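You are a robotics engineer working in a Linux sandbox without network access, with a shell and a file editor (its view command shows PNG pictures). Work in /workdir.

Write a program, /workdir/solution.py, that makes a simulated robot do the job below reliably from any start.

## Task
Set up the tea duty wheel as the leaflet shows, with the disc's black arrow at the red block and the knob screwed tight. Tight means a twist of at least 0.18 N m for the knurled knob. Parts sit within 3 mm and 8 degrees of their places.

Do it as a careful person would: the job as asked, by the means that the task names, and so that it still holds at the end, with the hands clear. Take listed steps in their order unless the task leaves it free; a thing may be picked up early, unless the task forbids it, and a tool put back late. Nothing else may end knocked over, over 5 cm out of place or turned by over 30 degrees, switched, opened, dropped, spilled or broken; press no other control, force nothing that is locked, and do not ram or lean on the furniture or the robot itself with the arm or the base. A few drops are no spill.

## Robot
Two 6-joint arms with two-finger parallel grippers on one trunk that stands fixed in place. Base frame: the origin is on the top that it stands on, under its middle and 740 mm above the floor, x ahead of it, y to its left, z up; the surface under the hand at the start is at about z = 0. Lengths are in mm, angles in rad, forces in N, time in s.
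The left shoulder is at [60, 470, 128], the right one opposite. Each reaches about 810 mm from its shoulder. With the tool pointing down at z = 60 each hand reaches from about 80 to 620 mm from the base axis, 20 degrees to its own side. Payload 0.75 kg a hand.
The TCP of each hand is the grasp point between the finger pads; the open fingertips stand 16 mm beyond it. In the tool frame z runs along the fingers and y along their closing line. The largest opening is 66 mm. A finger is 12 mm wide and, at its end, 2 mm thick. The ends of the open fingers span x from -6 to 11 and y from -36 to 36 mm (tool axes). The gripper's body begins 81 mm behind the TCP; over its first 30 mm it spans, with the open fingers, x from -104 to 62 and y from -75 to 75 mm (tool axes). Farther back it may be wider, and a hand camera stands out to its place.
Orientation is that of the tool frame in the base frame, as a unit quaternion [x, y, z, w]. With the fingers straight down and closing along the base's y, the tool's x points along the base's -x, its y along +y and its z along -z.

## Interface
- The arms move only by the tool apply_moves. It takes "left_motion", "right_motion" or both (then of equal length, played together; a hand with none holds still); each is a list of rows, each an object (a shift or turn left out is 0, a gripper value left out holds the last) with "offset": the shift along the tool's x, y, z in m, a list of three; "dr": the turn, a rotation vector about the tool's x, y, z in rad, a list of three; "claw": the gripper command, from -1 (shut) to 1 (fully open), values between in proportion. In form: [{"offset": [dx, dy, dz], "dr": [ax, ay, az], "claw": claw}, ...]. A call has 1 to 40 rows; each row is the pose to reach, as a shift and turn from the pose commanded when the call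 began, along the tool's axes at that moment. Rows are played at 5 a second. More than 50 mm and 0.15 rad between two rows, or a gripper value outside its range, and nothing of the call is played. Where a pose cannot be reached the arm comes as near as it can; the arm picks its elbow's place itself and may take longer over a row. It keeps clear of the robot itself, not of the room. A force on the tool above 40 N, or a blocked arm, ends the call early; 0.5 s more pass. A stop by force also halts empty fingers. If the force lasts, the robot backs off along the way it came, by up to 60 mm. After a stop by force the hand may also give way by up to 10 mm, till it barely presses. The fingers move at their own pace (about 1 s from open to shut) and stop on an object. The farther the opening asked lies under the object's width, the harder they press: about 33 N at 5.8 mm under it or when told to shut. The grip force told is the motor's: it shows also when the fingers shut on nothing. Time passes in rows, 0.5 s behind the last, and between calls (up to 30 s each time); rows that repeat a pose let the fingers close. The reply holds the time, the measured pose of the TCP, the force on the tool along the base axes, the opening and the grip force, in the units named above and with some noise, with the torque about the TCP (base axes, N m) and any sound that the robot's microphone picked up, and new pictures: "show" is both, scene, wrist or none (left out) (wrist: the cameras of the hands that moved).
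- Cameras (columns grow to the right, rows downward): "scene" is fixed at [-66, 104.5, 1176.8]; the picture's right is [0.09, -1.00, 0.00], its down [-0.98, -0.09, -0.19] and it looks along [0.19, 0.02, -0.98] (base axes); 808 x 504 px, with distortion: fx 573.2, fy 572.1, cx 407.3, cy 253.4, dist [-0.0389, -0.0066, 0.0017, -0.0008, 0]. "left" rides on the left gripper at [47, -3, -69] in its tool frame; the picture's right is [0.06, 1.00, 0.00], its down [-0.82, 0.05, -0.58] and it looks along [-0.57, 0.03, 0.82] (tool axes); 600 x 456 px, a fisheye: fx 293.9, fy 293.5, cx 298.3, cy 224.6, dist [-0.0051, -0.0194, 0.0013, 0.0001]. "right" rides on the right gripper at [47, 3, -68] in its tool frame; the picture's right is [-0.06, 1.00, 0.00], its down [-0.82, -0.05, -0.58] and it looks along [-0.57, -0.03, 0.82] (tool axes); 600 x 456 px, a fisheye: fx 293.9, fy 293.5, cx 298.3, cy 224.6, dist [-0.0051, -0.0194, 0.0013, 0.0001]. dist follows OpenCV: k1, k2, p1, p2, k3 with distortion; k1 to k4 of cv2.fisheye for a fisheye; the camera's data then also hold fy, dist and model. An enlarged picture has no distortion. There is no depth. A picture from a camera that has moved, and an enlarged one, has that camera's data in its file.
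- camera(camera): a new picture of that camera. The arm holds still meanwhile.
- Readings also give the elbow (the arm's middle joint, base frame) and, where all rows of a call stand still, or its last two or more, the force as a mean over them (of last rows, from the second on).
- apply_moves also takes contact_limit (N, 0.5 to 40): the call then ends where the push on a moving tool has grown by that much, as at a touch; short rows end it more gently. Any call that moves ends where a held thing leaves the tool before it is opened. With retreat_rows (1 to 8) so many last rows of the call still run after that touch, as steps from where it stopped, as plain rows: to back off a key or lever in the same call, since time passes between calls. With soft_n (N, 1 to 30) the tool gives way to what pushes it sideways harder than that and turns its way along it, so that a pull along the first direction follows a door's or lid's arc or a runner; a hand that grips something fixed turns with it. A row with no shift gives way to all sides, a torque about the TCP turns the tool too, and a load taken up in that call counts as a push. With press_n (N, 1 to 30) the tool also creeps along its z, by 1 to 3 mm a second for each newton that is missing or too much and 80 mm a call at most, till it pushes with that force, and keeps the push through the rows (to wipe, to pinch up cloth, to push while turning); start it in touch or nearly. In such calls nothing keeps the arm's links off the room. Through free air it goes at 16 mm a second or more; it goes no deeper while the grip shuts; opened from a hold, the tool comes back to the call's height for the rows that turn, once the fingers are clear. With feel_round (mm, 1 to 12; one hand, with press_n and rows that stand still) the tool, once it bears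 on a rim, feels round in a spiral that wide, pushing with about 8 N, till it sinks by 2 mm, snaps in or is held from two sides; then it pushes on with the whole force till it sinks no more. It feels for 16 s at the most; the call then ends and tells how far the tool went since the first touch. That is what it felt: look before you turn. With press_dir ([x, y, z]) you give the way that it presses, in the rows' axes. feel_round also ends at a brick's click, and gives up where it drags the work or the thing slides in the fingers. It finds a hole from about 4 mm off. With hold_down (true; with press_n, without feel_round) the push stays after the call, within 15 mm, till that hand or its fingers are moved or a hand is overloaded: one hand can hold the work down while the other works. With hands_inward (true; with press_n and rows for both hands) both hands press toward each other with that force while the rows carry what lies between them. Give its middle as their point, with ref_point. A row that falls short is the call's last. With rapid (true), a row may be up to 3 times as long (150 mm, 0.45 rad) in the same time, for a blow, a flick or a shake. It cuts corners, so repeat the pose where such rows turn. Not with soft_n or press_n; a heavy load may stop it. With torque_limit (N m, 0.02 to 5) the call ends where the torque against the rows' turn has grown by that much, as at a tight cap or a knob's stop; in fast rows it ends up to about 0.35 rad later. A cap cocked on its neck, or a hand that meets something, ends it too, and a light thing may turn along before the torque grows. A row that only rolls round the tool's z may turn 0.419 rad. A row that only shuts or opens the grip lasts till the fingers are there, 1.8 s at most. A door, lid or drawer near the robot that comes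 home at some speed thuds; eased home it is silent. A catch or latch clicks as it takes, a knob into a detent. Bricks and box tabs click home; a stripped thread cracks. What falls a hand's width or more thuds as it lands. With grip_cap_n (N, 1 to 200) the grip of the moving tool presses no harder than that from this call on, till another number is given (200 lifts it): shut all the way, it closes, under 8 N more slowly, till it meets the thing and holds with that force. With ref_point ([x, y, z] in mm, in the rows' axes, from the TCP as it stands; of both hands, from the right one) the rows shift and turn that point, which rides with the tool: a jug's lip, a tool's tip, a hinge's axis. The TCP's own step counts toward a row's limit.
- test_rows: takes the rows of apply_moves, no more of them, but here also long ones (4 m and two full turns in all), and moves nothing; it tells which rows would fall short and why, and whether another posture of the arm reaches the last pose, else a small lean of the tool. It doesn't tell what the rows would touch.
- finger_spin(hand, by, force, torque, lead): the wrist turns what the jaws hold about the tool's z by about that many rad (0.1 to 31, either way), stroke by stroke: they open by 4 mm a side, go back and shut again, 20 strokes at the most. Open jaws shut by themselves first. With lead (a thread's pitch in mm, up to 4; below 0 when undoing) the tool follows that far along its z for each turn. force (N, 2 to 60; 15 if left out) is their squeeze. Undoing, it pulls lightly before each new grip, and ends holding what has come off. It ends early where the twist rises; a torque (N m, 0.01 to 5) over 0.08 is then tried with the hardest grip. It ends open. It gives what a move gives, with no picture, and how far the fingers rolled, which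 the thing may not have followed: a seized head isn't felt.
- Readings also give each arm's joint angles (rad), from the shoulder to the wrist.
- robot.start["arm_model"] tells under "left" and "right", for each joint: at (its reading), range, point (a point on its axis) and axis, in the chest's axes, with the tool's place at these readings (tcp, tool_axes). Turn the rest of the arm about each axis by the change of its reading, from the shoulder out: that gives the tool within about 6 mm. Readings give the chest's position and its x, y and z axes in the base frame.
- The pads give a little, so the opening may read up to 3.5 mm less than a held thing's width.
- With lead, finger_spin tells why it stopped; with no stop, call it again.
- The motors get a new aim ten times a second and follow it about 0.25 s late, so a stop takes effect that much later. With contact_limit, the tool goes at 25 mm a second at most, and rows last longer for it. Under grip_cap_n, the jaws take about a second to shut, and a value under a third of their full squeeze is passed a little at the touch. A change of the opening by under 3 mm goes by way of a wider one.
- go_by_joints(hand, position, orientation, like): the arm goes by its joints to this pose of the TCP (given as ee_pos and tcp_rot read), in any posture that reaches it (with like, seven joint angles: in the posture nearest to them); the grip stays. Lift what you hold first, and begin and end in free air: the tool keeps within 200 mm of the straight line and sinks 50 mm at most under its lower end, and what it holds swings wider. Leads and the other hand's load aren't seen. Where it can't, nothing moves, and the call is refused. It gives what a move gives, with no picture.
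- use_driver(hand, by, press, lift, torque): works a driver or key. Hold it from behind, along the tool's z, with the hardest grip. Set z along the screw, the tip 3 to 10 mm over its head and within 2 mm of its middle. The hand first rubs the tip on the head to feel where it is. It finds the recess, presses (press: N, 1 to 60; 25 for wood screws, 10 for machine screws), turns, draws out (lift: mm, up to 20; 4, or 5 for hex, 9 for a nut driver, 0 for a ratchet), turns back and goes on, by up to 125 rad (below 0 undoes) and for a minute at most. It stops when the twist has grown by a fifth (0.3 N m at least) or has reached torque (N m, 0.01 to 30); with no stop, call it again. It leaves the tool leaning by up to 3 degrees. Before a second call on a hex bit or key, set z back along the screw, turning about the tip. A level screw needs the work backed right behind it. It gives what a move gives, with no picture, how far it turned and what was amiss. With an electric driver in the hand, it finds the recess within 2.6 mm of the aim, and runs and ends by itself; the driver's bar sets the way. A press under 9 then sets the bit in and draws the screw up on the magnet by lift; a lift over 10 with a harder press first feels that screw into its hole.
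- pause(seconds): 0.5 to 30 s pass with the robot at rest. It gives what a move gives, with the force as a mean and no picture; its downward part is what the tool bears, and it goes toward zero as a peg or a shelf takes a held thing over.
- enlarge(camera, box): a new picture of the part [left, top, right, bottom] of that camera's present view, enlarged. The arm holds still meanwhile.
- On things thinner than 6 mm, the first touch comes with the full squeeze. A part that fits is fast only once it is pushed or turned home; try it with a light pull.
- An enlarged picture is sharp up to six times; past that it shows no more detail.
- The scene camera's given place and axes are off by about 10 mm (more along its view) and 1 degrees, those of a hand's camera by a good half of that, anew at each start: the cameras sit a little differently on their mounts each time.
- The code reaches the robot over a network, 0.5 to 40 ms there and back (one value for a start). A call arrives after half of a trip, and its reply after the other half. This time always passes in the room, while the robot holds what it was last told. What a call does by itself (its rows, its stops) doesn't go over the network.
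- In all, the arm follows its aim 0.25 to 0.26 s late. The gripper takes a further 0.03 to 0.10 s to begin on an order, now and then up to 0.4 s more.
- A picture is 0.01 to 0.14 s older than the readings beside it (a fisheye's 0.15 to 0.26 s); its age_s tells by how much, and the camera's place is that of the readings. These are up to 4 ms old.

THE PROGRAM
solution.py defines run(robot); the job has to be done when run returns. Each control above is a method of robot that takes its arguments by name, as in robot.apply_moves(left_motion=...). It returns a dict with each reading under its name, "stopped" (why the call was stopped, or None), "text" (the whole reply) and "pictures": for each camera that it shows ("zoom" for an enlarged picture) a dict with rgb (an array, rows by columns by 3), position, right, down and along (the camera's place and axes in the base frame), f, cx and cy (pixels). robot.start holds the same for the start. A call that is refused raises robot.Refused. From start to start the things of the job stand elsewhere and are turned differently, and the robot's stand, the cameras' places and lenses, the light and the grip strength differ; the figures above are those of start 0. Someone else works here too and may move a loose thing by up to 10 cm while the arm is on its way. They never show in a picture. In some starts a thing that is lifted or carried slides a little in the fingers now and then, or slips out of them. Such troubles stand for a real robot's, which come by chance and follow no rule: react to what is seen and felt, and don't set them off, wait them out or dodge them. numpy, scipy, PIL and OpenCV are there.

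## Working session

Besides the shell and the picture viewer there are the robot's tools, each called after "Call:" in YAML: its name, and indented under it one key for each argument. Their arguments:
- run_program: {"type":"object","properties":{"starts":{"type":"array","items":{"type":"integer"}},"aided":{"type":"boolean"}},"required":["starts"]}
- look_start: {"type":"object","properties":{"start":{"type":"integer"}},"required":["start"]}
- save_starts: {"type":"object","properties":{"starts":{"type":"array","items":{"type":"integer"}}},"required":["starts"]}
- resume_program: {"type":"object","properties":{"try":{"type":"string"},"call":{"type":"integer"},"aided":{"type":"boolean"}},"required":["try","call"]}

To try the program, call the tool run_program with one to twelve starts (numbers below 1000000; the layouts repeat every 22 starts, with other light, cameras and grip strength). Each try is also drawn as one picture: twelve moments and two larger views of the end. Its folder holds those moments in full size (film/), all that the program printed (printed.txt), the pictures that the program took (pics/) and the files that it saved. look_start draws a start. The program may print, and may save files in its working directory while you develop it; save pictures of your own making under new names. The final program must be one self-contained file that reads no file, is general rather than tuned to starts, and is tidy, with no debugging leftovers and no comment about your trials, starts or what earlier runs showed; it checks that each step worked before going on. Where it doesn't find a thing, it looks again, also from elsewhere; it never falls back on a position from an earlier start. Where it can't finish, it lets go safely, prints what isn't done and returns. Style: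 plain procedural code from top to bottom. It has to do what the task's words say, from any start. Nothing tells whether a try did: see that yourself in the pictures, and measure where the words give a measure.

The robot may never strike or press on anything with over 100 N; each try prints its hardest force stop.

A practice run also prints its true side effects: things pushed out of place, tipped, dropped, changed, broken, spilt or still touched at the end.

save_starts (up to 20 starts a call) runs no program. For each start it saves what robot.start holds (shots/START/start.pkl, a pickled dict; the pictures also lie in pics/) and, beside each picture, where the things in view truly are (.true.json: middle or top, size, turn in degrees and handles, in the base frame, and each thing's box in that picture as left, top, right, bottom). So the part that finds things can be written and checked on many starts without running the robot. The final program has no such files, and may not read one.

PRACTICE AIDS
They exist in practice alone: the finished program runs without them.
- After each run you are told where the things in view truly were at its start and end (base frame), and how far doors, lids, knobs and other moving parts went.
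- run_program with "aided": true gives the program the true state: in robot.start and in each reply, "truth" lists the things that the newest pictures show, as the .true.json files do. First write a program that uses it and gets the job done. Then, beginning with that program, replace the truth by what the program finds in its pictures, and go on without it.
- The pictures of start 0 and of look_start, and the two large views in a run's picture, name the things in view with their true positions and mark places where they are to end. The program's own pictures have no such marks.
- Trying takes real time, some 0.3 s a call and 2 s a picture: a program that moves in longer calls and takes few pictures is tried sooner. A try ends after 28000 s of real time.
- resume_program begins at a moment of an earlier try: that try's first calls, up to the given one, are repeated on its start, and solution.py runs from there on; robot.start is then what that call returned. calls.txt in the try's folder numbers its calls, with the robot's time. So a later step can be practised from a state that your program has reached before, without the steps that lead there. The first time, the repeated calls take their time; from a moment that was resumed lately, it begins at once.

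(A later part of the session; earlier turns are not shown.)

```bash
cd /workdir; cat src/a_head.py src/b_motion.py
```

```text
"""Set up the tea duty wheel: six name blocks, spacer, disc, washer and knob.

Each arm first calibrates itself and its hand camera on the wheel base. Parts are found in the hand
cameras' pictures by fitting their outlines, and are measured again in the fingers before they go in.
Poses are 4 x 4 matrices in the base frame; lengths are in mm.
"""
from itertools import product
from types import SimpleNamespace

import cv2
import numpy as np
from numpy.linalg import inv, norm
from scipy.ndimage import gaussian_filter1d
from scipy.optimize import least_squares
from scipy.spatial.transform import Rotation

DEG = np.pi / 180
X, Y, Z = np.eye(3)

# The leaflet: pockets counter-clockwise from the one nearest the robot, and the order of the steps.
POCKET_ORDER = ["red", "yellow", "green", "blue", "purple", "orange"]
BLOCK_STEPS = ["green", "yellow", "red", "orange", "purple", "blue"]
POST_STEPS = ["spacer", "disc", "washer", "knob"]
RINGS = ["spacer", "washer", "knob"]

# The base has its origin in the middle of its top face, a part in the middle of its body.
BOARD_TOP = 10.0
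BASE_TOP = 26.0
BASE_RADIUS = 105.0
BASE_CHAMFER = 2.1
POST_HEIGHT = 49.0
POCKET_CORNERS = np.array([[63.4, -17.6, 0], [94.3, -26.5, 0], [94.3, 26.5, 0], [63.4, 17.6, 0]])
POCKET_MIDDLE = 78.85
POCKET_DEPTH = 8.0
BLOCK_HEIGHT = 25.0
BLOCK_CORNERS = np.array([[x, y, z] for z in (12.5, -11.2) for x, y in [(-26, -15), (26, -15), (17.3, 15), (-17.3, 15)]])
BLOCK_FACES = np.array([[0, 1, 2, 3], [7, 6, 5, 4], [1, 0, 4, 5], [2, 1, 5, 6], [3, 2, 6, 7], [0, 3, 7, 4]])
BLOCK_NORMALS = np.array([Z, -Z, -Y, [0.96, 0.28, 0], Y, [-0.96, 0.28, 0]])
ROUND_PARTS = {"spacer": (16.0, 10.0), "disc": (18.0, 18.0), "washer": (12.0, 9.0), "knob": (12.3, 17.0)}
HOLE_RADIUS = 4.5
KNOB_BOSS = (7.0, 5.0)
DISC_RADIUS = 58.0
DISC_FACE = -3.0
ARROW_CORNERS = np.array([[37.7, -15, DISC_FACE], [56.7, 0, DISC_FACE], [37.7, 15, DISC_FACE]])
THREAD_PITCH = 1.25
LEAFLET_SIDE = 170.0
LEAFLET_TOP = 280.0

# Hue and its tolerance in degrees, and the least saturation; the board's colour is log R/G and log B/G.
COLOURS = {"red": (1, 11, 0.18), "orange": (25, 13, 0.33), "yellow": (56, 16, 0.29), "green": (125, 25, 0.18),
           "blue": (217, 25, 0.17), "purple": (272, 22, 0.22), "washer": (337, 21, 0.12)}
WOOD_SATURATION = 0.52
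BOARD_CHROMA = np.array([-0.27, 0.0])

WIDEST_OPENING = 66.0
FINGER_TIP = np.array([3.0, 0, 16.2])
APPROACH = 45.0
WRIST_SWING = 2.6
TIGHT_TWIST = 0.18
WRIST_FRICTION = 0.04
FIRM_PUSH = 22.0
SLACK = np.array([1, 4, 4, 1, 2, 1]) / 1000
JOINTS = [0, 1, 3, 4, 5, 6]


class Setback(Exception):
    """A step went wrong and has to be taken up again."""


# ---------------------------------------------------------------- geometry

def pose(rotation=np.eye(3), position=(0, 0, 0)):
    """A pose, or a stack of poses, from rotation matrices and positions."""
    result = np.zeros(np.broadcast_shapes(np.shape(rotation)[:-2], np.shape(position)[:-1]) + (4, 4))
    result[..., :3, :3] = rotation
    result[..., :3, 3] = position
    result[..., 3, 3] = 1
    return result


def shift(vector):
    return pose(position=vector)


def turn(vector):
    return pose(Rotation.from_rotvec(vector).as_matrix())


def align(start, end):
    """The shortest turn that takes one direction to another."""
    axis = np.cross(start, end)
    return turn(unit(axis) * np.arctan2(norm(axis), start @ end))


def nudge(step):
    """The pose given by a rotation vector followed by a position."""
    return shift(step[..., 3:]) @ turn(step[..., :3])


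def difference(start, end):
    """Rotation vector and position of one pose in the frame of another."""
    change = inv(start) @ end
    return np.r_[Rotation.from_matrix(change[:3, :3]).as_rotvec(), change[:3, 3]]


def transform(frame, points):
    return np.asarray(points) @ np.swapaxes(frame[..., :3, :3], -1, -2) + frame[..., None, :3, 3]


def unit(vectors):
    return vectors / (norm(vectors, axis=-1, keepdims=True) + 1e-9)


def wrap(angle, period=2 * np.pi):
    return (angle + period / 2) % period - period / 2


def heading(frame):
    return np.arctan2(frame[1, 0], frame[0, 0])


def tilt(frame):
    return np.arccos(np.clip(frame[..., 2, 2], -1, 1))


def circle(radius, height, count=16):
    angles = np.arange(count) * 2 * np.pi / count
    return np.c_[radius * np.cos(angles), radius * np.sin(angles), np.full(count, height)]


def hand_down(position, yaw, pitch=0.0, roll=0.0):
    """A tool pose with the fingers down; at zero yaw they close along the base's y."""
    return shift(position) @ turn(Z * yaw) @ turn(Y * (np.pi + pitch)) @ turn(X * roll)


# ---------------------------------------------------------------- kinematics

def forward(arm, joints, with_jacobian=False):
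    frame, points, axes = np.eye(4), [], []
    for point, axis, angle in zip(arm.joint_points, arm.joint_axes, joints - arm.joints_at):
        points.append(transform(frame, [point])[0])
        axes.append(frame[:3, :3] @ axis)
        rotation = cv2.Rodrigues(axis * angle)[0]
        frame = frame @ pose(rotation, point - rotation @ point)
    tool = frame @ arm.tool_at
    if with_jacobian:
        return tool, np.hstack([axes, np.cross(axes, tool[:3, 3] - np.array(points))]).T
    return tool


def inverse(arm, tool):
    """The elbow-up joint angles for a tool pose."""
    wrist = tool[:3, 3] - 200 * tool[:3, 2] - arm.joint_points[0]
    azimuth, yaw = np.arctan2(wrist[1], wrist[0]), np.arctan2(-tool[0, 1], tool[1, 1])
    sense = arm.joint_axes[0, 2]
    joints = np.array([azimuth * sense, 0.3, 1.4, 0, 1.5, (azimuth - yaw) * sense])
    for _ in range(30):
        reached, jacobian = forward(arm, joints, True)
        error = (difference(reached, tool).reshape(2, 3) @ reached[:3, :3].T).ravel()
        step = np.linalg.lstsq(jacobian, error, rcond=None)[0]
        joints += step * min(1, 0.4 / (abs(step).max() + 1e-9))
        if abs(step).max() < 1e-6:
            break
    return wrap(joints)


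def tool_pose(arm):
    """Where the tool truly is: the reading, corrected by the calibrated joint offsets."""
    return forward(arm, arm.joints + arm.offsets)


def joints_for(arm, tool):
    """The joint readings at which the tool truly has this pose."""
    return wrap(inverse(arm, tool) - arm.offsets)


def read_pose(reply, side):
    return pose(Rotation.from_quat(reply[side + "_tcp_rot"]).as_matrix(), reply[side + "_ee_pos"])


def camera_pose(picture):
    axes = np.array([picture["right"], picture["down"], picture["along"]], float).T
    return pose(Rotation.from_matrix(axes).as_matrix(), picture["position"])


def make_arm(robot, side, world):
    start = robot.start
    model, chest = start["arm_model"][side], np.array(start["chest position"])
    tool_axes = Rotation.from_matrix(np.array(model["tool_axes"]).T).as_matrix()
    given_mount = inv(read_pose(start, side)) @ camera_pose(start["pictures"][side])
    arm = SimpleNamespace(
        robot=robot, world=world, side=side, sign=1 if side == "left" else -1,
        joint_points=np.array(model["point"])[JOINTS] + chest, joint_axes=unit(np.array(model["axis"])[JOINTS]),
        joints_at=np.array(model["at"])[JOINTS], limits=np.array(model["range"])[JOINTS],
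        tool_at=pose(tool_axes, model["tcp"] + chest), lens=start["pictures"][side],
        given_mount=given_mount, mount=given_mount, offsets=np.zeros(6), calibrated=False,
        wrist_sense=np.sign(np.array(model["axis"][-1]) @ tool_axes[:, 2]), cast=np.zeros(3, np.float32),
        holding=None, shut=False)
    take_readings(arm, start)
    lose_aim(arm)
    return arm


# ---------------------------------------------------------------- moving an arm

def lead(arm, joints, directions):
    """How far the soft joints must be aimed beyond these readings, against weight and friction."""
    tool = forward(arm, joints)
    reach = norm((tool[:3, 3] - 200 * tool[:3, 2] - arm.joint_points[0])[:2]) / 1000 - 0.4
    friction = np.array([2, 12 + 30 * reach, 7, 2.5, 3, 3])
    return (0.85 * friction * directions - np.eye(6)[1] * (9 + 56 * reach)) / 1000


def rows_for(arm, aims):
    start, spin, rows = forward(arm, arm.aim), np.zeros(3), []
    for aim in aims:
        step = difference(start, forward(arm, aim))
        spin = min(step[:3], step[:3] - 2 * np.pi * unit(step[:3]), key=lambda option: norm(option - spin))
        rows.append({"dr": spin.tolist(), "offset": (step[3:] / 1000).tolist()})
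    return rows


def aims_for(arm, path):
    """The aims that lead the arm through these joint readings, and the ways its joints last turn."""
    aims, previous, directions = [], arm.joints, arm.directions
    for joints in path:
        turning = abs(joints - previous) > SLACK
        directions, previous = np.where(turning, np.sign(joints - previous), directions), np.where(turning, joints, previous)
        aims.append(joints + arm.extra_lead + lead(arm, joints, directions))
    return aims, directions


def take_readings(arm, reply):
    arm.joints = inverse(arm, read_pose(reply, arm.side))
    arm.opening = reply[arm.side + "_gripper_width"]
    arm.twist = -read_pose(reply, arm.side)[:3, 2] @ reply[arm.side + "_wrist_torque"]


def lose_aim(arm):
    """After a call that ended in its own way, take the aim to be where the arm rests."""
    arm.directions, arm.extra_lead = np.zeros(6), np.zeros(6)
    arm.aim = arm.joints + lead(arm, arm.joints, arm.directions)


def follow(arm, path, touching=False):
    """Move through these joint readings; returns whether they were all in reach.

    A touching move ends at a firm push; a free one corrects later aims.
    """
    aims, arm.directions = aims_for(arm, path)
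    steps = [arm.aim]
    for aim in aims:
        change = difference(forward(arm, steps[-1]), forward(arm, aim))
        count = int(max(abs(aim - steps[-1]).max() / 0.125, norm(change[:3]) / 0.13, norm(change[3:]) / 35)) + 1
        steps += list(np.linspace(steps[-1], aim, count + 1)[1:])
    steps = steps[1:] + [steps[-1]] * 3
    limit = {"contact_limit": FIRM_PUSH} if touching else {}
    for first in range(0, len(steps), 24):
        chunk = steps[first:first + 24]
        reply = arm.robot.apply_moves(**{arm.side + "_motion": rows_for(arm, chunk)}, **limit)
        take_readings(arm, reply)
        arm.aim = chunk[-1]
        if touching and reply["stopped"] and "left the tool" not in reply["stopped"]:
            arm.aim = arm.joints
            break
        if reply["stopped"] or "out of reach" in reply["text"]:
            lose_aim(arm)
            if reply["stopped"]:
                raise Setback(f"the {arm.side} arm stopped: {reply['stopped']}")
            return False
    if not touching:
        arm.extra_lead = arm.extra_lead + (path[-1] - arm.joints) / 2
    return True


def line_path(arm, start, end, stride=8):
    change = difference(start, end)
    count = int(max(norm(change[3:]) / stride, norm(change[:3]) / 0.1)) + 1
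    return [joints_for(arm, start @ nudge(change * (step + 1) / count)) for step in range(count)]


def glide(arm, goal, touching=False):
    if not follow(arm, line_path(arm, tool_pose(arm), goal, 3 if touching else 8), touching):
        raise Setback(f"the {arm.side} arm does not reach far enough")


def settle(arm, goal, touching):
    """Glide to a pose, and once more if the soft joints leave the hand short of it or beyond it."""
    for _ in range(2):
        glide(arm, goal, touching)
        if abs(difference(goal, tool_pose(arm))[5]) < 1:
            break


def rise(arm, height):
    glide(arm, shift(Z * height) @ tool_pose(arm))


def wrist_angle(arm):
    return arm.joints[5] * arm.wrist_sense


def roll(arm, angle, step, **limit):
    """Turn the hand clockwise about its axis; returns whether the twist has reached the limit."""
    count = int(abs(angle) / step) + 1
    rows = [{"dr": [0, 0, float(angle * min(row, count) / count)]} for row in range(1, count + 3)]
    reply = arm.robot.apply_moves(**{arm.side + "_motion": rows}, **limit)
    take_readings(arm, reply)
    arm.aim = arm.aim + np.eye(6)[5] * angle * arm.wrist_sense
    if reply["stopped"] or "out of reach" in reply["text"]:
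        arm.aim = arm.joints
        if "torque" not in (reply["stopped"] or ""):
            raise Setback(f"the {arm.side} wrist stopped: {reply['stopped'] or 'out of reach'}")
    return bool(reply["stopped"])


def in_range(arm, tool, least_elbow=0.45):
    joints = joints_for(arm, tool)
    return (joints[2] > least_elbow and (joints > arm.limits[:, 0] + 0.07).all() and (joints < arm.limits[:, 1] - 0.07).all()
            and abs(joints[3]) < 1.5 and norm(difference(forward(arm, joints + arm.offsets), tool)) < 0.01)


def hand_points(opening):
    """Points on the fingers and on the underside of the gripper's body, in the tool frame."""
    fingers = [[x, side * (opening / 2 + y), z] for side in (-1, 1) for front, back, thickness, z in
               [(9, -2, 2, 16.2), (11, -6, 8, 5), (13, -12, 16, -10), (18, -20, 32, -40)]
               for x in (front, back) for y in (0, thickness)]
    body = [[x, y, -76] for x in (-104, -50, 0, 62) for y in (-60, 0, 60)] + [[0, -75, -76], [0, 75, -76], [55, 0, -58]]
    return np.array(fingers + body, float)


def lifted_clear(arm, tool):
    """The pose, raised if need be until hand and load pass over everything on the table."""
    points, radius = hand_points(arm.opening), 35
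    if arm.holding:
        points = np.vstack([points, transform(arm.holding.pose, body_points(arm.holding.name))])
        radius = DISC_RADIUS if arm.holding.name == "disc" else radius
    gap = norm((transform(tool, [FINGER_TIP])[0] - arm.world.base[:3, 3])[:2]) - radius
    floor = np.interp(gap, [17, 42], [100, 66])
    return shift(Z * max(0, floor - transform(tool, points)[:, 2].min())) @ tool


def sweep_path(arm, start, end):
    """From one pose to another by the joints, over the things on the table."""
    first, last = joints_for(arm, start) + arm.offsets, joints_for(arm, end) + arm.offsets
    count = int(max(norm(end[:3, 3] - start[:3, 3]) / 25, abs(last - first).max() / 0.12)) + 1
    poses = []
    for share in np.linspace(0, 1, count + 1):
        tool = forward(arm, first + (last - first) * share)
        tool[2, 3] = start[2, 3] + (end[2, 3] - start[2, 3]) * share
        poses.append(lifted_clear(arm, tool))
    if not all(in_range(arm, tool, 0.33) for tool in poses[1:]):
        return None
    return line_path(arm, start, poses[0]) + [joints_for(arm, tool) for tool in poses[1:]] + line_path(arm, poses[-1], end)


def home_pose(arm):
    return hand_down([290, 240 * arm.sign, 190], -45 * DEG * arm.sign)


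def permitted(arm, path):
    """Whether the robot itself would play this path to its end."""
    aims = aims_for(arm, path)[0]
    tested = [aims[round(k)] for k in np.linspace(0, len(aims) - 1, min(len(aims), 40))]
    return "every row is in reach" in arm.robot.test_rows(**{arm.side + "_motion": rows_for(arm, tested)})["text"]


def route(arm, goal, beyond=None):
    """A path to the goal, from which the straight way on to a pose beyond is open too; else None."""
    ends = [goal] if beyond is None else [goal, beyond]
    if not all(in_range(arm, end) for end in ends):
        return None
    for stops in ([tool_pose(arm), goal], [tool_pose(arm), home_pose(arm), goal]):
        legs = [sweep_path(arm, start, end) for start, end in zip(stops, stops[1:])]
        if None not in legs and permitted(arm, sum(legs, []) + line_path(arm, goal, ends[-1])):
            return sum(legs, [])
    return None


def travel(arm, goals):
    """Go to the first of these poses that can be reached."""
    for goal in goals:
        path = route(arm, goal)
        if path and follow(arm, path):
            return
    raise Setback(f"the {arm.side} arm finds no way to where it should go")


def park(arm):
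    travel(arm, [hand_down([290, y * arm.sign, 290], -20 * DEG * arm.sign) for y in (400, 350)])


def other_arm(arm):
    return next(other for other in arm.world.arms if other is not arm)


def bring_into_play(arm):
    """Only one arm at a time works over the board."""
    if arm.world.active is not arm:
        park(arm.world.active)
    arm.world.active = arm


def set_opening(arm, opening):
    claw = float(np.clip(2 * opening / WIDEST_OPENING - 1, -1, 1))
    reply = arm.robot.apply_moves(**{arm.side + "_motion": [{"claw": claw}] * 3})
    take_readings(arm, reply)
    arm.shut = opening == 0
    if reply["stopped"]:
        lose_aim(arm)
```

```bash
cd /workdir; cat src/e_plan.py src/f_handle.py
```

```text
# ---------------------------------------------------------------- planning a grasp

def depth_on_board(world, points):
    """How far inside the board's outline these points lie."""
    sides = unit(np.roll(world.board, -1, 0) - world.board)
    return ((points[..., None, :2] - world.board) * sides[:, ::-1] * [-1, 1]).sum(-1).min(-1)


def clearance(world, points, margin, loose=()):
    """The least height of the points over table, board, wheel and the named loose parts, all widened by the margin."""
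    middle = world.base[:3, 3]
    columns = [(middle, BASE_RADIUS, BASE_TOP), (middle, HOLE_RADIUS, BASE_TOP + POST_HEIGHT)]
    spots = {name: world.places[name][0] for name in loose if world.places[name]}
    spots.update({name: (middle + Z * (BASE_TOP - middle[2])) + world.base[:3, :3] @ seat(name)[:3, 3] for name in world.placed})
    for name, spot in spots.items():
        radius, height = ROUND_PARTS.get(name, (20, BLOCK_HEIGHT))
        columns += [(spot, radius, spot[2] + height / 2)] + [(spot, DISC_RADIUS, spot[2] + DISC_FACE)] * (name == "disc")
    surface = BOARD_TOP * (depth_on_board(world, points) > -margin)
    for spot, radius, top in columns:
        surface = np.maximum(surface, top * (norm(points[..., :2] - spot[:2], axis=-1) < radius + margin))
    at_leaflet = (points[..., 0] > world.board[:, 0].max() - margin) & (points[..., 1] > LEAFLET_SIDE)
    return (points[..., 2] - np.maximum(surface, LEAFLET_TOP * at_leaflet)).min(-1)


def holds_for(name):
    """The ways to hold a part: its pose in the tool frame, its width there, and whether it can go in like that."""
    holds = []
    if name in POCKET_ORDER:
        for flat, spin, pitch in product((True, False), (0, 180), range(-180, 180, 9)):
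            grip = turn(X * 90 * DEG * (not flat)) @ hand_down([0, 0, 0], spin * DEG, pitch * DEG) @ shift(Z * 0.5 - FINGER_TIP)
            final = flat and abs(pitch) < 30
            holds.append(SimpleNamespace(pose=inv(grip), width=30 if flat else BLOCK_HEIGHT, final=final, cost=final * abs(pitch) / 12))
        for spin, pitch in product((90, 270), range(-30, 31, 10)):
            grip = hand_down([0, 0, 0], spin * DEG, pitch * DEG) @ shift(Z * 3 - FINGER_TIP)
            holds.append(SimpleNamespace(pose=inv(grip), width=52, final=False, cost=6))
        return holds
    radius, height = ROUND_PARTS[name]
    lowest = {"disc": DISC_FACE + 2.5, "knob": 3.5 - height / 2}.get(name, 2.3 - height / 2)
    for spin, pitch in product(range(0, 360, 15), range(-20, 21, 10) if name == "disc" else range(-50, 51, 10)):
        tip = FINGER_TIP * [name != "knob" or pitch != 0, 1, 1]
        grip = hand_down(Z * (lowest + 5 * abs(np.sin(pitch * DEG))), spin * DEG, pitch * DEG) @ shift(-tip)
        holds.append(SimpleNamespace(pose=inv(grip), width=2 * radius, final=abs(pitch) <= (0 if name == "knob" else 20),
                                     cost=abs(pitch) / 8))
    return holds


def grasps_for(arm, name, frame):
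    """The grasps that keep the hand off everything fixed, the best first. A block rights itself in askew fingers."""
    world, grasps = arm.world, []
    misjudged = min((foot_of(name, frame) - level for level in (0, BOARD_TOP, BASE_TOP - POCKET_DEPTH, BASE_TOP)), key=abs)
    others = [other for other in world.places if other != name]
    for hold, askew in product(holds_for(name), (0, 12, -12, 24, -24) if name in POCKET_ORDER else (0,)):
        tool = frame @ inv(hold.pose) @ shift(FINGER_TIP) @ turn(X * askew * DEG) @ shift(-FINGER_TIP)
        opening = min(hold.width + 13 + abs(askew) / 4, WIDEST_OPENING)
        points = transform(tool, hand_points(opening)) - Z * np.clip(misjudged, -5, 5)
        if tool[2, 2] < -0.55 and clearance(world, points, -3) > 0.5:
            crowding = 3 * (clearance(world, points, 5) < 0.5) + sum(clearance(world, points, gap, others) < 0 for gap in (0, 5, 10))
            cost = hold.cost + abs(askew) / 6 + crowding + np.arccos(min(-tool[2, 2], 1)) * 2
            grasps.append(SimpleNamespace(tool=tool, hold=hold, opening=opening, cost=cost, barred=False))
    grasps = [grasp for grasp in grasps if in_range(arm, grasp.tool)]
    for grasp in grasps:
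        grasp.cost += abs(joints_for(arm, grasp.tool)[5]) / 8
    return sorted(grasps, key=lambda grasp: grasp.cost)


def backed_off(tool, distance=APPROACH):
    return tool @ shift(-Z * distance)


def seat_poses(arm, name, hold):
    """The tool poses that put a part held like this in its place; a ring may go on at any turn."""
    place = arm.world.base @ seat(name)
    tools = [place @ turn(Z * spin * DEG) @ inv(hold) for spin in (range(0, 360, 30) if name in RINGS else (0,))]
    return sorted(tools, key=lambda tool: abs(wrap(heading(tool) - np.pi + 60 * DEG * arm.sign)))


def reachable_seat(arm, name, hold, least_elbow=0.68):
    """The first of those poses that this arm can come down to from above; else None."""
    for tool in seat_poses(arm, name, hold):
        above = shift(Z * (entry_depth(name) + 15)) @ tool
        if in_range(arm, above, least_elbow) and route(arm, above, tool):
            return tool
    return None


def entry_depth(name):
    """How far a part goes down from where it enters its pocket or meets the post."""
    if name in POCKET_ORDER:
        return POCKET_DEPTH
    return POST_HEIGHT - seat(name)[2, 3] + ROUND_PARTS[name][1] / 2


def free_spots(world, arms, name):
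    """Clear places on the board that these arms reach well, the best first."""
    room = (DISC_RADIUS if name == "disc" else 30) + 12
    spots = MAP_POINTS[::5, ::5].reshape(-1, 3) * [1, 1, 0] + Z * BOARD_TOP
    cramped = np.maximum(room - world.free_board[::5, ::5].ravel(), 0)
    cost = sum(((norm(spots - arm.joint_points[0] * [1, 1, 0], axis=1) - 380) / 100) ** 2 for arm in arms)
    cost += cramped + np.maximum(250 - spots[:, 0], 0) / 30 + norm(spots - world.base[:3, 3], axis=1) / 200
    cost += 100 * (norm((spots - world.base[:3, 3])[:, :2], axis=1) < BASE_RADIUS + room)
    chosen = []
    for spot in spots[np.argsort(cost)[:300]]:
        if len(chosen) < 3 and all(norm(spot - other) > 50 for other in chosen):
            chosen.append(spot)
    return chosen


def resting_pose(arm, name, hold, up, spots):
    """A tool pose that stands the held part on one of the spots with this side up, or nearly so; else None."""
    world, options = arm.world, []
    level = align(up, Z) @ inv(hold)
    lean = np.arccos(np.clip(-level[2, 2], -1, 1))
    ease = min(max(lean - 25 * DEG, 0), 20 * DEG) if name in POCKET_ORDER else 0
    level = turn(unit(np.cross(level[:3, 2], -Z)) * ease) @ level
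    level = shift(-Z * foot_of(name, level @ hold)) @ level
    others = [other for other in world.places if other != name]
    for (rank, spot), spin in product(enumerate(spots), range(0, 360, 30)):
        tool = shift(spot) @ turn(Z * spin * DEG) @ level
        if (tool[2, 2] < -0.55 and clearance(world, transform(tool, hand_points(WIDEST_OPENING)), 5, others) > 0.5
                and in_range(arm, tool)):
            joints = joints_for(arm, tool)
            options.append((rank + abs(joints[5]) / 3 + abs(joints[3]) + abs(joints[2] - 1.3) / 2, len(options), tool))
    return next((tool for _, _, tool in sorted(options)[:8] if route(arm, shift(Z * 40) @ tool, tool)), None)


def open_to(arm, grasp):
    """Whether the arm can get to a grasp with some room to spare; notes the path there, or that there is none."""
    to_robot = min(((part - grasp.tool[:3, 3]) * [1, 1, 0] for part in (arm.joint_points[0], np.zeros(3))), key=norm)
    nearer = shift(3 * unit(to_robot) - Z) @ grasp.tool
    grasp.path = route(arm, backed_off(nearer), nearer)
    grasp.barred = grasp.path is None
    return not grasp.barred


def plan_move(arm, name, frame):
    """A grasp, and where to set the part down for a new grasp (None if it goes straight in)."""
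    world = arm.world
    grasps = grasps_for(arm, name, frame)
    for grasp in [grasp for grasp in grasps if grasp.hold.final][:40]:
        if reachable_seat(arm, name, grasp.hold.pose) is not None and open_to(arm, grasp):
            return grasp, None
    plain = [hold.pose for hold in holds_for(name) if hold.final and hold.cost == 0]
    hand_over = all(reachable_seat(arm, name, hold) is None for hold in plain)
    spots = free_spots(world, world.arms if hand_over else [arm], name)
    for up in -BLOCK_NORMALS[[1, 3, 5, 2, 4, 0]] if name in POCKET_ORDER else [Z]:
        for grasp in grasps:
            if not grasp.barred and resting_pose(arm, name, grasp.hold.pose, up, spots) is not None and open_to(arm, grasp):
                world.taker[name] = other_arm(arm) if hand_over else arm
                return grasp, SimpleNamespace(up=up, spots=spots)
    world.taker[name] = other_arm(arm)
    raise Setback(f"the {arm.side} hand cannot get at it")


# ---------------------------------------------------------------- handling the parts

def closeup_of(arm, name, frame):
    return take_closeup(arm, frame[:3, 3], 85 if name == "disc" else 45)


def refit(view, name, frame, spread):
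    """Fit a part to one view, from a pose that is nearly right."""
    return fit_pose([view], lambda eye: part_edges(name, eye), frame, (3, 2, 1.4, 1, 0.7), spread)


def pick_up(arm, name, frame, grasp):
    """Take a last look from just above the part, then grip and lift it."""
    if not follow(arm, grasp.path):
        raise Setback("the hand does not get there")
    set_opening(arm, grasp.opening)
    view = closeup_of(arm, name, frame)
    fit = refit(view, name, frame, (0.01, 0.01, 0.01, 3, 3, 3))
    eye = view.camera[:3, 3]
    ray = fit.pose[:3, 3] - eye
    correction = eye + ray * (frame[2, 3] - eye[2]) / ray[2] - frame[:3, 3]
    if not looks_right([view], name, fit) or norm(correction) > 6:
        raise Setback("it is no longer where it was")
    tool = shift(correction) @ grasp.tool
    glide(arm, backed_off(tool, 22))
    settle(arm, tool, touching=True)
    if difference(tool, tool_pose(arm))[5] < -3:
        raise Setback("the fingers came down on something")
    reached = tool_pose(arm)
    set_opening(arm, 0)
    if not grasp.hold.width * 0.6 < arm.opening < grasp.hold.width + 2:
        raise Setback("the fingers did not get hold of it")
    off_aim = difference(tool, reached)[3:] * [1, 0, 1]
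    arm.holding = SimpleNamespace(name=name, pose=shift(-off_aim) @ grasp.hold.pose, opening=arm.opening)
    glide(arm, backed_off(reached, 30) if reached[2, 2] > -0.9 else shift(Z * 30) @ reached)


def measure_hold(arm):
    """Find how the part sits in the fingers now."""
    held = arm.holding
    view = closeup_of(arm, held.name, tool_pose(arm) @ held.pose)
    if arm.opening < held.opening - 5:
        raise Setback("it has slipped out of the fingers")
    expected = view.tool @ held.pose
    spread = np.r_[0.02 + 0.2 * abs(held.pose[1, :3]), 3, 3, 3]
    fit = refit(view, held.name, expected, spread)
    if fit.share < 0.85:
        slides = np.array([[0, pitch * DEG, 0, x, 0, z] for pitch, x, z in
                           product(range(-24, 25, 4), range(-10, 11, 2), range(-4, 11, 2))])
        frames = view.tool @ shift(FINGER_TIP) @ nudge(slides) @ shift(-FINGER_TIP) @ held.pose
        edges = part_edges(held.name, (inv(expected) @ view.camera)[:3, 3])[::2]
        frames = hunt([view], edges, frames, (1.2,))
        fit = max([fit] + [refit(view, held.name, frame, spread) for frame in frames[:8]],
                  key=lambda fit: fit.score - 2 * norm(difference(expected, fit.pose) * [30, 30, 30, 1, 1, 1]))
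    if fit.share < 0.4:
        raise Setback("it cannot be made out in the fingers")
    held.pose = inv(view.tool) @ fit.pose @ turn(Z * (field_turn([view], fit.pose) if held.name == "disc" else 0))


def without_post(view, world, radius=4, foot=0, top=POST_HEIGHT):
    return without(view, [transform(world.base, np.vstack([circle(radius, foot), circle(radius, top)]))])


def fit_base(arm, placed):
    """The base's pose as seen from where the hand is, with these parts on it."""
    world = arm.world
    view = take_view(arm)
    if arm.holding:
        view = without(view, [transform(view.tool @ arm.holding.pose, body_points(arm.holding.name))])
    level = shift([*world.base[:2, 3], BASE_TOP]) @ turn(Z * heading(world.base))
    fit = fit_pose([without_post(view, world)], lambda eye: base_edges(eye, placed), level, (4, 2.5, 1.5, 1.2),
                   (0.002, 0.002, 0.1, 20, 20, 0.5))
    if fit.share < 0.55:
        fit = hunt_base(view, level[:3, 3], [110, 110, 5], heading(level), placed)
    if fit.share < 0.55 or fit.count < 25:
        raise Setback("the wheel base cannot be made out")
    return fit.pose


def hover(arm, tool):
    """Go near the tool pose, to where the hand camera sees the wheel past the held part."""
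    inward = unit((arm.joint_points[0] - tool[:3, 3]) * [1, 1, 0])
    steps = [inward * nearer - tool[:3, 0] * [1, 1, 0] * back for nearer in (0, 30, 60) for back in (42, 20)]
    goals = [lifted_clear(arm, shift(step + Z * 42) @ tool) for step in steps]
    travel(arm, [goal for goal in goals if in_range(arm, goal, 0.5)] + goals)


def height_over(arm, tool):
    return tool_pose(arm)[2, 3] - tool[2, 3]


def seated_pose(arm):
    tool = reachable_seat(arm, arm.holding.name, arm.holding.pose, 0.45)
    if tool is None:
        arm.world.taker[arm.holding.name] = other_arm(arm)
        raise Setback("it cannot be brought to its place as it is held")
    return tool


def bring_over_seat(arm):
    """Find the base and bring the held part over its pocket or the post; returns the pose it is to have."""
    world, name = arm.world, arm.holding.name
    hover(arm, seated_pose(arm))
    measure_hold(arm)
    if name != "disc":
        world.base = fit_base(arm, world.placed)
    tool = seated_pose(arm)
    above = shift(Z * (entry_depth(name) + 14)) @ tool
    if norm((above - tool_pose(arm))[:2, 3]) > 90:
        travel(arm, [lifted_clear(arm, above)])
    else:
        glide(arm, shift(Z * max(0, height_over(arm, above))) @ above)
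    glide(arm, above)
    return tool @ arm.holding.pose


def release(arm):
    """Open the fingers a little and draw them back."""
    set_opening(arm, min(arm.opening + 12, WIDEST_OPENING))
    arm.world.places[arm.holding.name] = [(tool_pose(arm) @ arm.holding.pose)[:3, 3]]
    arm.holding = None
    glide(arm, backed_off(tool_pose(arm), APPROACH))


def enter(arm, place, depth):
    """Lower the held part until it has entered; where it catches, lift it and try again, then a little aside."""
    for miss in [np.zeros(3)] * 2 + list(circle(1.5, 0, 5)) + list(circle(3, 0, 8)):
        measure_hold(arm)
        tool = shift(miss) @ place @ inv(arm.holding.pose)
        for height in (8, 3):
            glide(arm, shift(Z * (depth + height)) @ tool)
        for push in (6, 9):
            glide(arm, shift(Z * (depth - push)) @ tool, touching=True)
            if height_over(arm, tool) < depth - 3.5:
                return tool
        glide(arm, shift(Z * (depth + 14)) @ tool)
    raise Setback("it does not go in")


def put_in_place(arm):
    """Lower the held part into its pocket or over the post, and let go of it there."""
    name = arm.holding.name
    tool = enter(arm, bring_over_seat(arm), entry_depth(name))
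    if name == "knob":
        roll(arm, WRIST_SWING - wrist_angle(arm), 0.2, torque_limit=0.15)
    else:
        for push in (0.5, 3, 6):
            if height_over(arm, tool) > 1:
                glide(arm, shift(-Z * push) @ tool, touching=True)
        if height_over(arm, tool) > 3:
            raise Setback("it sticks on the way down")
    release(arm)


def set_down(arm, up, spots):
    """Stand the held part on the board."""
    tool = resting_pose(arm, arm.holding.name, arm.holding.pose, up, spots)
    if tool is None:
        raise Setback("there is no place to set it down")
    travel(arm, [shift(Z * 40) @ tool])
    glide(arm, shift(Z * 8) @ tool)
    glide(arm, shift(-Z * 2) @ tool, touching=True)
    release(arm)


def inspect(arm, name):
    """How far a part on the wheel is from its seat, as rotation vector and shift; None if it is not seen there."""
    world, views, bases = arm.world, [], []
    for view in look_at(arm, name, (world.base @ seat(name))[:3, 3]):
        views.append(view)
        bases.append(fit_base(arm, list({*world.placed, name})))
    world.base = bases[0] @ nudge(difference(*bases) / 2)
    if name == "disc":
        views = [without_post(view, world, 13, seat("washer")[2, 3] - 4, POST_HEIGHT + 13) for view in views]
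    elif name != "knob":
        views = [without_post(view, world) for view in views]
    views = [SimpleNamespace(**{**vars(view), "camera": inv(world.base) @ view.camera}) for view in views]
    fits = [fit_pose(views, lambda eye: seated_edges(name, eye), shift(Z * height) @ seat(name), (3, 2, 1.4, 1, 0.7),
                     freedom(name, 0.1)) for height in (0, 4, 8)]
    fit = max(fits, key=lambda fit: fit.score)
    error = difference(seat(name), fit.pose)
    bearing = arrow_bearing(views, fit.pose) if name == "disc" else 0.0
    if bearing is None or not looks_right(views, name, fit):
        return None
    error[2] = 0 if name in RINGS else wrap(error[2] + bearing)
    return error


def fetch(world, name):
    """Find a part and put it in its place, or set it down where it can be taken better."""
    arm, frame = locate(world, name)
    if name == "knob" and near_seat(world, name) and tilt(frame) < 10 * DEG:
        return
    if name == "disc":
        travel(arm, look_poses(arm, world.base[:3, 3] + Z * 20))
        world.base = fit_base(arm, world.placed)
    grasp, rest = plan_move(arm, name, frame)
    pick_up(arm, name, frame, grasp)
    if rest:
        measure_hold(arm)
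        set_down(arm, rest.up, rest.spots)
    else:
        put_in_place(arm)


def near_seat(world, name):
    """Whether the part was last seen or let go at its place on the wheel."""
    return any(norm((place - (world.base @ seat(name))[:3, 3])[:2]) < 7 for place in world.places[name][:1])
```

```bash
cd /workdir; cat src/g_main.py; cat dev/hook.py; cat dev/x_knob.py; cat dev/x_drop.py
```

```text
# ---------------------------------------------------------------- turning the parts on the post

def on_post(arm, name, height, wrist):
    """The tool pose that grips the knob or the disc's hub at this height over its seat, with the wrist at this angle."""
    lowest = DISC_FACE + 3 if name == "disc" else 4 - ROUND_PARTS[name][1] / 2
    level = BASE_TOP + seat(name)[2, 3] + lowest + height + FINGER_TIP[2]
    tool = hand_down([*arm.world.base[:2, 3], level], -90 * DEG * arm.sign)
    return tool @ turn(Z * (wrist - joints_for(arm, tool)[5] * arm.wrist_sense))


def come_down(arm, name, tool):
    """Lower the open fingers round a part on the post."""
    set_opening(arm, 2 * ROUND_PARTS[name][0] + 22)
    travel(arm, [lifted_clear(arm, tool)])
    glide(arm, lifted_clear(arm, tool))
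    glide(arm, backed_off(tool, 5))


def grip_on_post(arm, name, tool):
    settle(arm, tool, touching=name == "disc")
    set_opening(arm, 0)
    if abs(arm.opening - 2 * ROUND_PARTS[name][0]) > 4:
        raise Setback(f"the fingers did not get hold of the {name}")


def let_go(arm, tool):
    """Take the arm's weight off the post and open the fingers."""
    glide(arm, shift(-Z * height_over(arm, tool)) @ tool_pose(arm), touching=True)
    set_opening(arm, arm.opening + 22)


def turn_on_post(arm, name, height, angle):
    """Turn the disc or the knob clockwise by an angle."""
    tool = on_post(arm, name, height, -angle / 2)
    come_down(arm, name, tool)
    grip_on_post(arm, name, tool)
    roll(arm, angle, 0.1)
    let_go(arm, tool)
    rise(arm, APPROACH)


def grip_knob(arm, height, depth):
    """Centre the open fingers anew and shut them with the knob this far toward the pads' middle; returns that pose.

    A light push down keeps the base from turning along.
    """
    roll(arm, -WRIST_SWING - wrist_angle(arm), 0.4)
    glide(arm, on_post(arm, "knob", height + 6, -WRIST_SWING))
    arm.world.base = fit_base(arm, arm.world.placed + ["knob"])
    tool = on_post(arm, "knob", height, -WRIST_SWING) @ shift(-X * depth)
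    grip_on_post(arm, "knob", tool)
    glide(arm, shift(-Z * 4) @ tool_pose(arm), touching=True)
    return tool


def tighten(arm):
    """Turn on in small steps until the twist is ample or the pads begin to slip; returns the greatest twist felt."""
    greatest = 0
    for _ in range(11):
        roll(arm, 0.07, 0.04)
        twist = arm.twist - WRIST_FRICTION
        greatest = max(greatest, twist)
        if greatest > 1.55 * TIGHT_TWIST or greatest > max(TIGHT_TWIST, twist + 0.05):
            break
    return greatest


def screw_down(arm, height):
    """Run the knob down in long strokes, then tighten it in short ones; returns whether several have felt it tight."""
    snug, firmness = False, 0
    come_down(arm, "knob", on_post(arm, "knob", height, -WRIST_SWING))
    for _ in range(20):
        tool = grip_knob(arm, height, 2.5 * snug)
        if snug:
            share = tighten(arm) / TIGHT_TWIST
            snug, firmness = share > 0.6, firmness + share * (share > 1)
        else:
            snug = roll(arm, 2 * WRIST_SWING - 1.2, 0.12, torque_limit=0.1)
        height = max(0, height - THREAD_PITCH * (wrist_angle(arm) + WRIST_SWING) / (2 * np.pi))
        let_go(arm, tool)
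        if firmness > 3:
            break
    rise(arm, APPROACH)
    return firmness > 3


def fasten(world, height):
    """Work toward a tight knob with the arrow at the red block; returns True once both are seen to hold."""
    arm = world.active
    error = inspect(arm, "disc")
    if error is None:
        raise Setback("the arrow cannot be made out")
    if world.tight:
        if height < 2.5 and abs(error[2]) < 5.5 * DEG:
            return True
        world.tight, world.drag = False, np.clip(world.drag + error[2], -0.5, 0.5)
        turn_on_post(arm, "knob", height, -3.5)
    elif abs(error[2] + world.drag) > 3 * DEG:
        turn_on_post(arm, "disc", 0, wrap(error[2] + world.drag))
    else:
        world.tight = screw_down(arm, max(height, 0))
    return False


# ---------------------------------------------------------------- the job

def recover(arm):
    """After a setback, end up with an empty, open hand in free air."""
    world, held = arm.world, arm.holding
    if held and arm.opening > held.opening - 5:
        try:
            rise(arm, max(0, 110 - tool_pose(arm)[2, 3]))
            set_down(arm, Z, free_spots(world, world.arms if held.name in world.taker else [arm], held.name))
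        except Setback as trouble:
            print(f"{held.name}: {trouble}")
    if arm.holding:
        world.places[held.name], arm.holding = [], None
    if arm.shut:
        set_opening(arm, arm.opening + 12)
    try:
        glide(arm, backed_off(tool_pose(arm), np.clip(125 - tool_pose(arm)[2, 3], 5, 70)))
    except Setback as trouble:
        print(trouble)


def seated(world, name):
    """A part's offset from its seat, if one of two looks finds it there; else None."""
    highest = 12 if name == "knob" else 2.2
    for _ in range(2 if near_seat(world, name) else 0):
        error = inspect(world.active, name)
        if (error is not None and norm(error[3:5]) < 2.5 and -3 < error[5] < highest
                and norm(error[:2] if name == "disc" else error[:3]) < 7 * DEG):
            return error
    return None


def advance(world, name):
    """Do the next thing that a part needs; returns True once it is seen to sit as it should."""
    error = seated(world, name)
    if error is None:
        fetch(world, name)
    elif name == "knob":
        return fasten(world, error[5])
    elif name == "disc" and abs(error[2]) > 3 * DEG:
        turn_on_post(world.active, name, 0, error[2])
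    else:
        return True
    return False


def prepare(world, _):
    park(world.arms[1])
    calibrate(world)
    survey(world)
    return True


def persist(world, step, name, tries):
    """Repeat a step until it reports that it is done."""
    for _ in range(tries):
        try:
            if step(world, name):
                return True
        except (Setback, world.active.robot.Refused) as trouble:
            print(f"{name}: {trouble}")
            recover(world.active)
    return False


def run(robot):
    world = SimpleNamespace(base=shift([210, 0, BASE_TOP]), placed=[], places={}, taker={}, tight=False, drag=0.0,
                            random=np.random.default_rng(0))
    world.arms = [make_arm(robot, side, world) for side in ("right", "left")]
    world.active = world.arms[0]
    if persist(world, prepare, "first look", 3):
        for name in BLOCK_STEPS + POST_STEPS:
            if not persist(world, advance, name, 16):
                break
            world.placed.append(name)
            world.places[name] = []
    try:
        park(world.active)
    except Setback as trouble:
        print(trouble)
    missing = [name for name in BLOCK_STEPS + POST_STEPS if name not in world.placed]
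    print("Not done: " + ", ".join(missing) if missing else "The wheel is set up.")


# ================================================================ DEV HOOK (not in final program)
import pickle as _pk, time as _t, traceback as _tb, copy as _cp, os as _os
_LOG=[];_N=[0];_W=[None];_F=[None]
def dbg(*a):
    s=f'[{_N[0]}] '+' '.join(np.array2string(x,precision=2,suppress_small=True,max_line_width=200) if isinstance(x,np.ndarray) else (f'{x:.2f}' if isinstance(x,(float,np.floating)) else str(x)) for x in a)
    if _F[0]: _F[0].write(s+'\n');_F[0].flush()
def _slim(r):
    r=dict(r)
    if 'pictures' in r: r['pictures']={k:{a:b for a,b in p.items() if a!='rgb'} for k,p in r['pictures'].items()}
    return r
class _Rec:
    def __init__(s,r): s._r=r;s.start=r.start;s.Refused=r.Refused
    def __getattr__(s,n):
        def f(**k):
            r=getattr(s._r,n)(**k);_N[0]+=1;_LOG.append((n,k,_slim(r)))
            if r.get('stopped'):dbg('STOPPED',n,r['stopped'])
            return r
        return f
def _d6(d):return np.r_[d[:3]/DEG,d[3:]]
def _wrapf(name,after):
    g=globals();f=g[name]
    def w(*a,**k):
        t=_t.process_time();r=f(*a,**k)
        try:after(r,_t.process_time()-t,*a,**k)
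        except Exception as e:dbg('hookerr',name,repr(e))
        return r
    g[name]=w
def _state(world):
    w={k:v for k,v in vars(world).items() if k not in('arms','active','taker')}
    return _cp.deepcopy(dict(n=_N[0],w=w,active=world.active.side,arms=[{k:v for k,v in vars(a).items() if k not in('robot','world')} for a in world.arms]))
def _restore(robot,st):
    world=SimpleNamespace(**{**dict(tight=False,drag=0.0,random=np.random.default_rng(0)),**st['w']},taker={})
    world.arms=[SimpleNamespace(**{**dict(cast=np.zeros(3,np.float32),wrist_sense=-a['sign'],shut=False),**a},robot=robot,world=world) for a in st['arms']]
    world.active=[a for a in world.arms if a.side==st['active']][0];return world
_ST={}
def _ck(tag,world):_ST[tag]=_state(world);dbg('CHECKPOINT',tag)
_wrapf('hunt_base',lambda r,t,*a,**k:dbg('hunt_base',r.share,r.count,r.pose[:3,3],heading(r.pose)/DEG,t))
_wrapf('solve_calibration',lambda r,t,arms,s:dbg('cal',r,arms[0].world.base[:3,3],t))
_wrapf('calibrate',lambda r,t,w:_ck('cal',w))
_wrapf('survey',lambda r,t,w:(dbg('survey',t,{k:[tuple(int(x) for x in p[:2]) for p in v] for k,v in w.places.items()}),'survey' in _ST or _ck('survey',w)))
_wrapf('fit_part',lambda r,t,v,name,near,*a:dbg('fit_part',name,r.share,r.count,r.pose[:3,3],'near',near,'tilt',tilt(r.pose)/DEG,t))
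_wrapf('refit',lambda r,t,v,name,fr,*a:dbg('  refit',name,r.share,r.count,_d6(difference(fr,r.pose))))
_wrapf('plan_move',lambda r,t,arm,name,fr:dbg('plan',arm.side,name,'cost',r[0].cost,'w',r[0].hold.width,'holdtilt',180-tilt(r[0].hold.pose)/DEG,'tooltilt',180-tilt(r[0].tool)/DEG,'rest',r[1] and r[1].spots[0],t))
_wrapf('glide',lambda r,t,arm,goal,touching=False,**k:touching and dbg('  touch',_d6(difference(goal,tool_pose(arm)))))
_wrapf('pick_up',lambda r,t,arm,*a:dbg('picked',arm.opening))
_wrapf('fit_base',lambda r,t,arm,*a:dbg('  base',r[:3,3],heading(r)/DEG,tilt(r)/DEG,_FP[0]))
_FP=[0]
_wrapf('fit_pose',lambda r,t,*a:_FP.__setitem__(0,f'share {r.share:.2f} {r.count}'))
_wrapf('release',lambda r,t,arm:dbg('released'))
_wrapf('persist',lambda r,t,w,step,name,n:(dbg('INSTALLED',name,r,t),_ck(name,w)))
_wrapf('inspect',lambda r,t,arm,name:dbg('inspect',name,None if r is None else _d6(r),_FP[0]))
_wrapf('roll',lambda r,t,arm,a,s,**k:dbg('  roll',a,r,'q',arm.joints[5],tool_pose(arm)[:3,3],arm.opening,'twist',arm.twist,[_LOG[-1][2].get(arm.side+k) for k in('_gripper_force','_wrist_torque','_ft_force')],[l for l in _LOG[-1][2]['text'].split(chr(10)) if 'sound' in l or 'heard' in l]))
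_wrapf('fetch',lambda r,t,w,name:_ck(name+'_put',w))
_wrapf('screw_down',lambda r,t,arm,h:dbg('SCREWED',r))
_print=print
def print(*a):dbg('PRINT',*a);_print(*a)
_run=run
def run(robot,body=None):
    _F[0]=open('dbg.txt','w');t=_t.time();start=_slim(robot.start)
    try:(body or globals().get('BODY') or _run)(_Rec(robot))
    except Exception:
        dbg(_tb.format_exc());_print(_tb.format_exc()[-900:])
    _pk.dump(dict(start=start,log=_LOG,st=_ST),open('log.pkl','wb'))
    _print('calls',_N[0],'wall',round(_t.time()-t),'cpu',round(_t.process_time()))
def resumed(robot,run_name,tag):
    import glob
    st=_pk.load(open(glob.glob(f'/workdir/runs/{run_name}*')[0]+'/log.pkl','rb'))['st'][tag]
    world=_restore(robot,st);_ST['start']=st=dict(st,n=0);return world
def BODY(robot):
    import glob
    for d in glob.glob('/workdir/runs/029_*')+glob.glob('/workdir/runs/021_*'):
        D=_pk.load(open(d+'/log.pkl','rb'))
        if 'knob_put' in D['st'] and abs(D['log'][D['st']['knob_put']['n']-1][2].get('time',0)-robot.start['time'])<.2:break
    dbg(d)
    world=resumed(robot,d.split('/')[-1],'knob_put')
    def truth():
        r=robot.camera(camera=world.active.side);T={t['name'].split()[-1]:t for t in r.get('truth',[])}
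        return {k:T[k]['yaw'] for k in ('base','knob','washer','disc') if k in T},T.get('base',{}).get('centre')
    _wrapf('tighten',lambda r,t,arm:dbg('TIGHTEN',r,truth()))
    dbg(persist(world,advance,'knob',14))
_DROP={};_follow0=follow;_RN=[None]
def follow(arm,path,touching=False):
    h=arm.holding
    if _RN[0] is None:
        r=_RN[0]=np.random.default_rng(int(abs(arm.robot.start['pictures']['scene']['f']*1000)))
        for n in list(r.choice(BLOCK_STEPS[1:],2,replace=False))+list(r.choice(POST_STEPS,2,replace=False)):_DROP[str(n)]=int(r.choice([0,1,1,1,1,2]))
        dbg('DROPS',_DROP)
    if h and not touching and h.name in _DROP:
        _DROP[h.name]-=1
        if _DROP[h.name]<0:
            del _DROP[h.name]
            _follow0(arm,path[:int(_RN[0].integers(len(path)))+1]);at=(tool_pose(arm)@h.pose)[:3,3]
            set_opening(arm,arm.opening+5);set_opening(arm,0);hold_still(arm)
            r=arm.robot.camera(camera='scene')
            dbg('DROPPED',h.name,'from',at,[(t['centre'],t.get('yaw'),t.get('size')) for t in r.get('truth',[]) if h.name in t['name']])
            raise Setback('injected drop')
    return _follow0(arm,path,touching)
_persist0=persist
def persist(world,step,name,tries):return _persist0(world,step,name,min(tries,9))
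```

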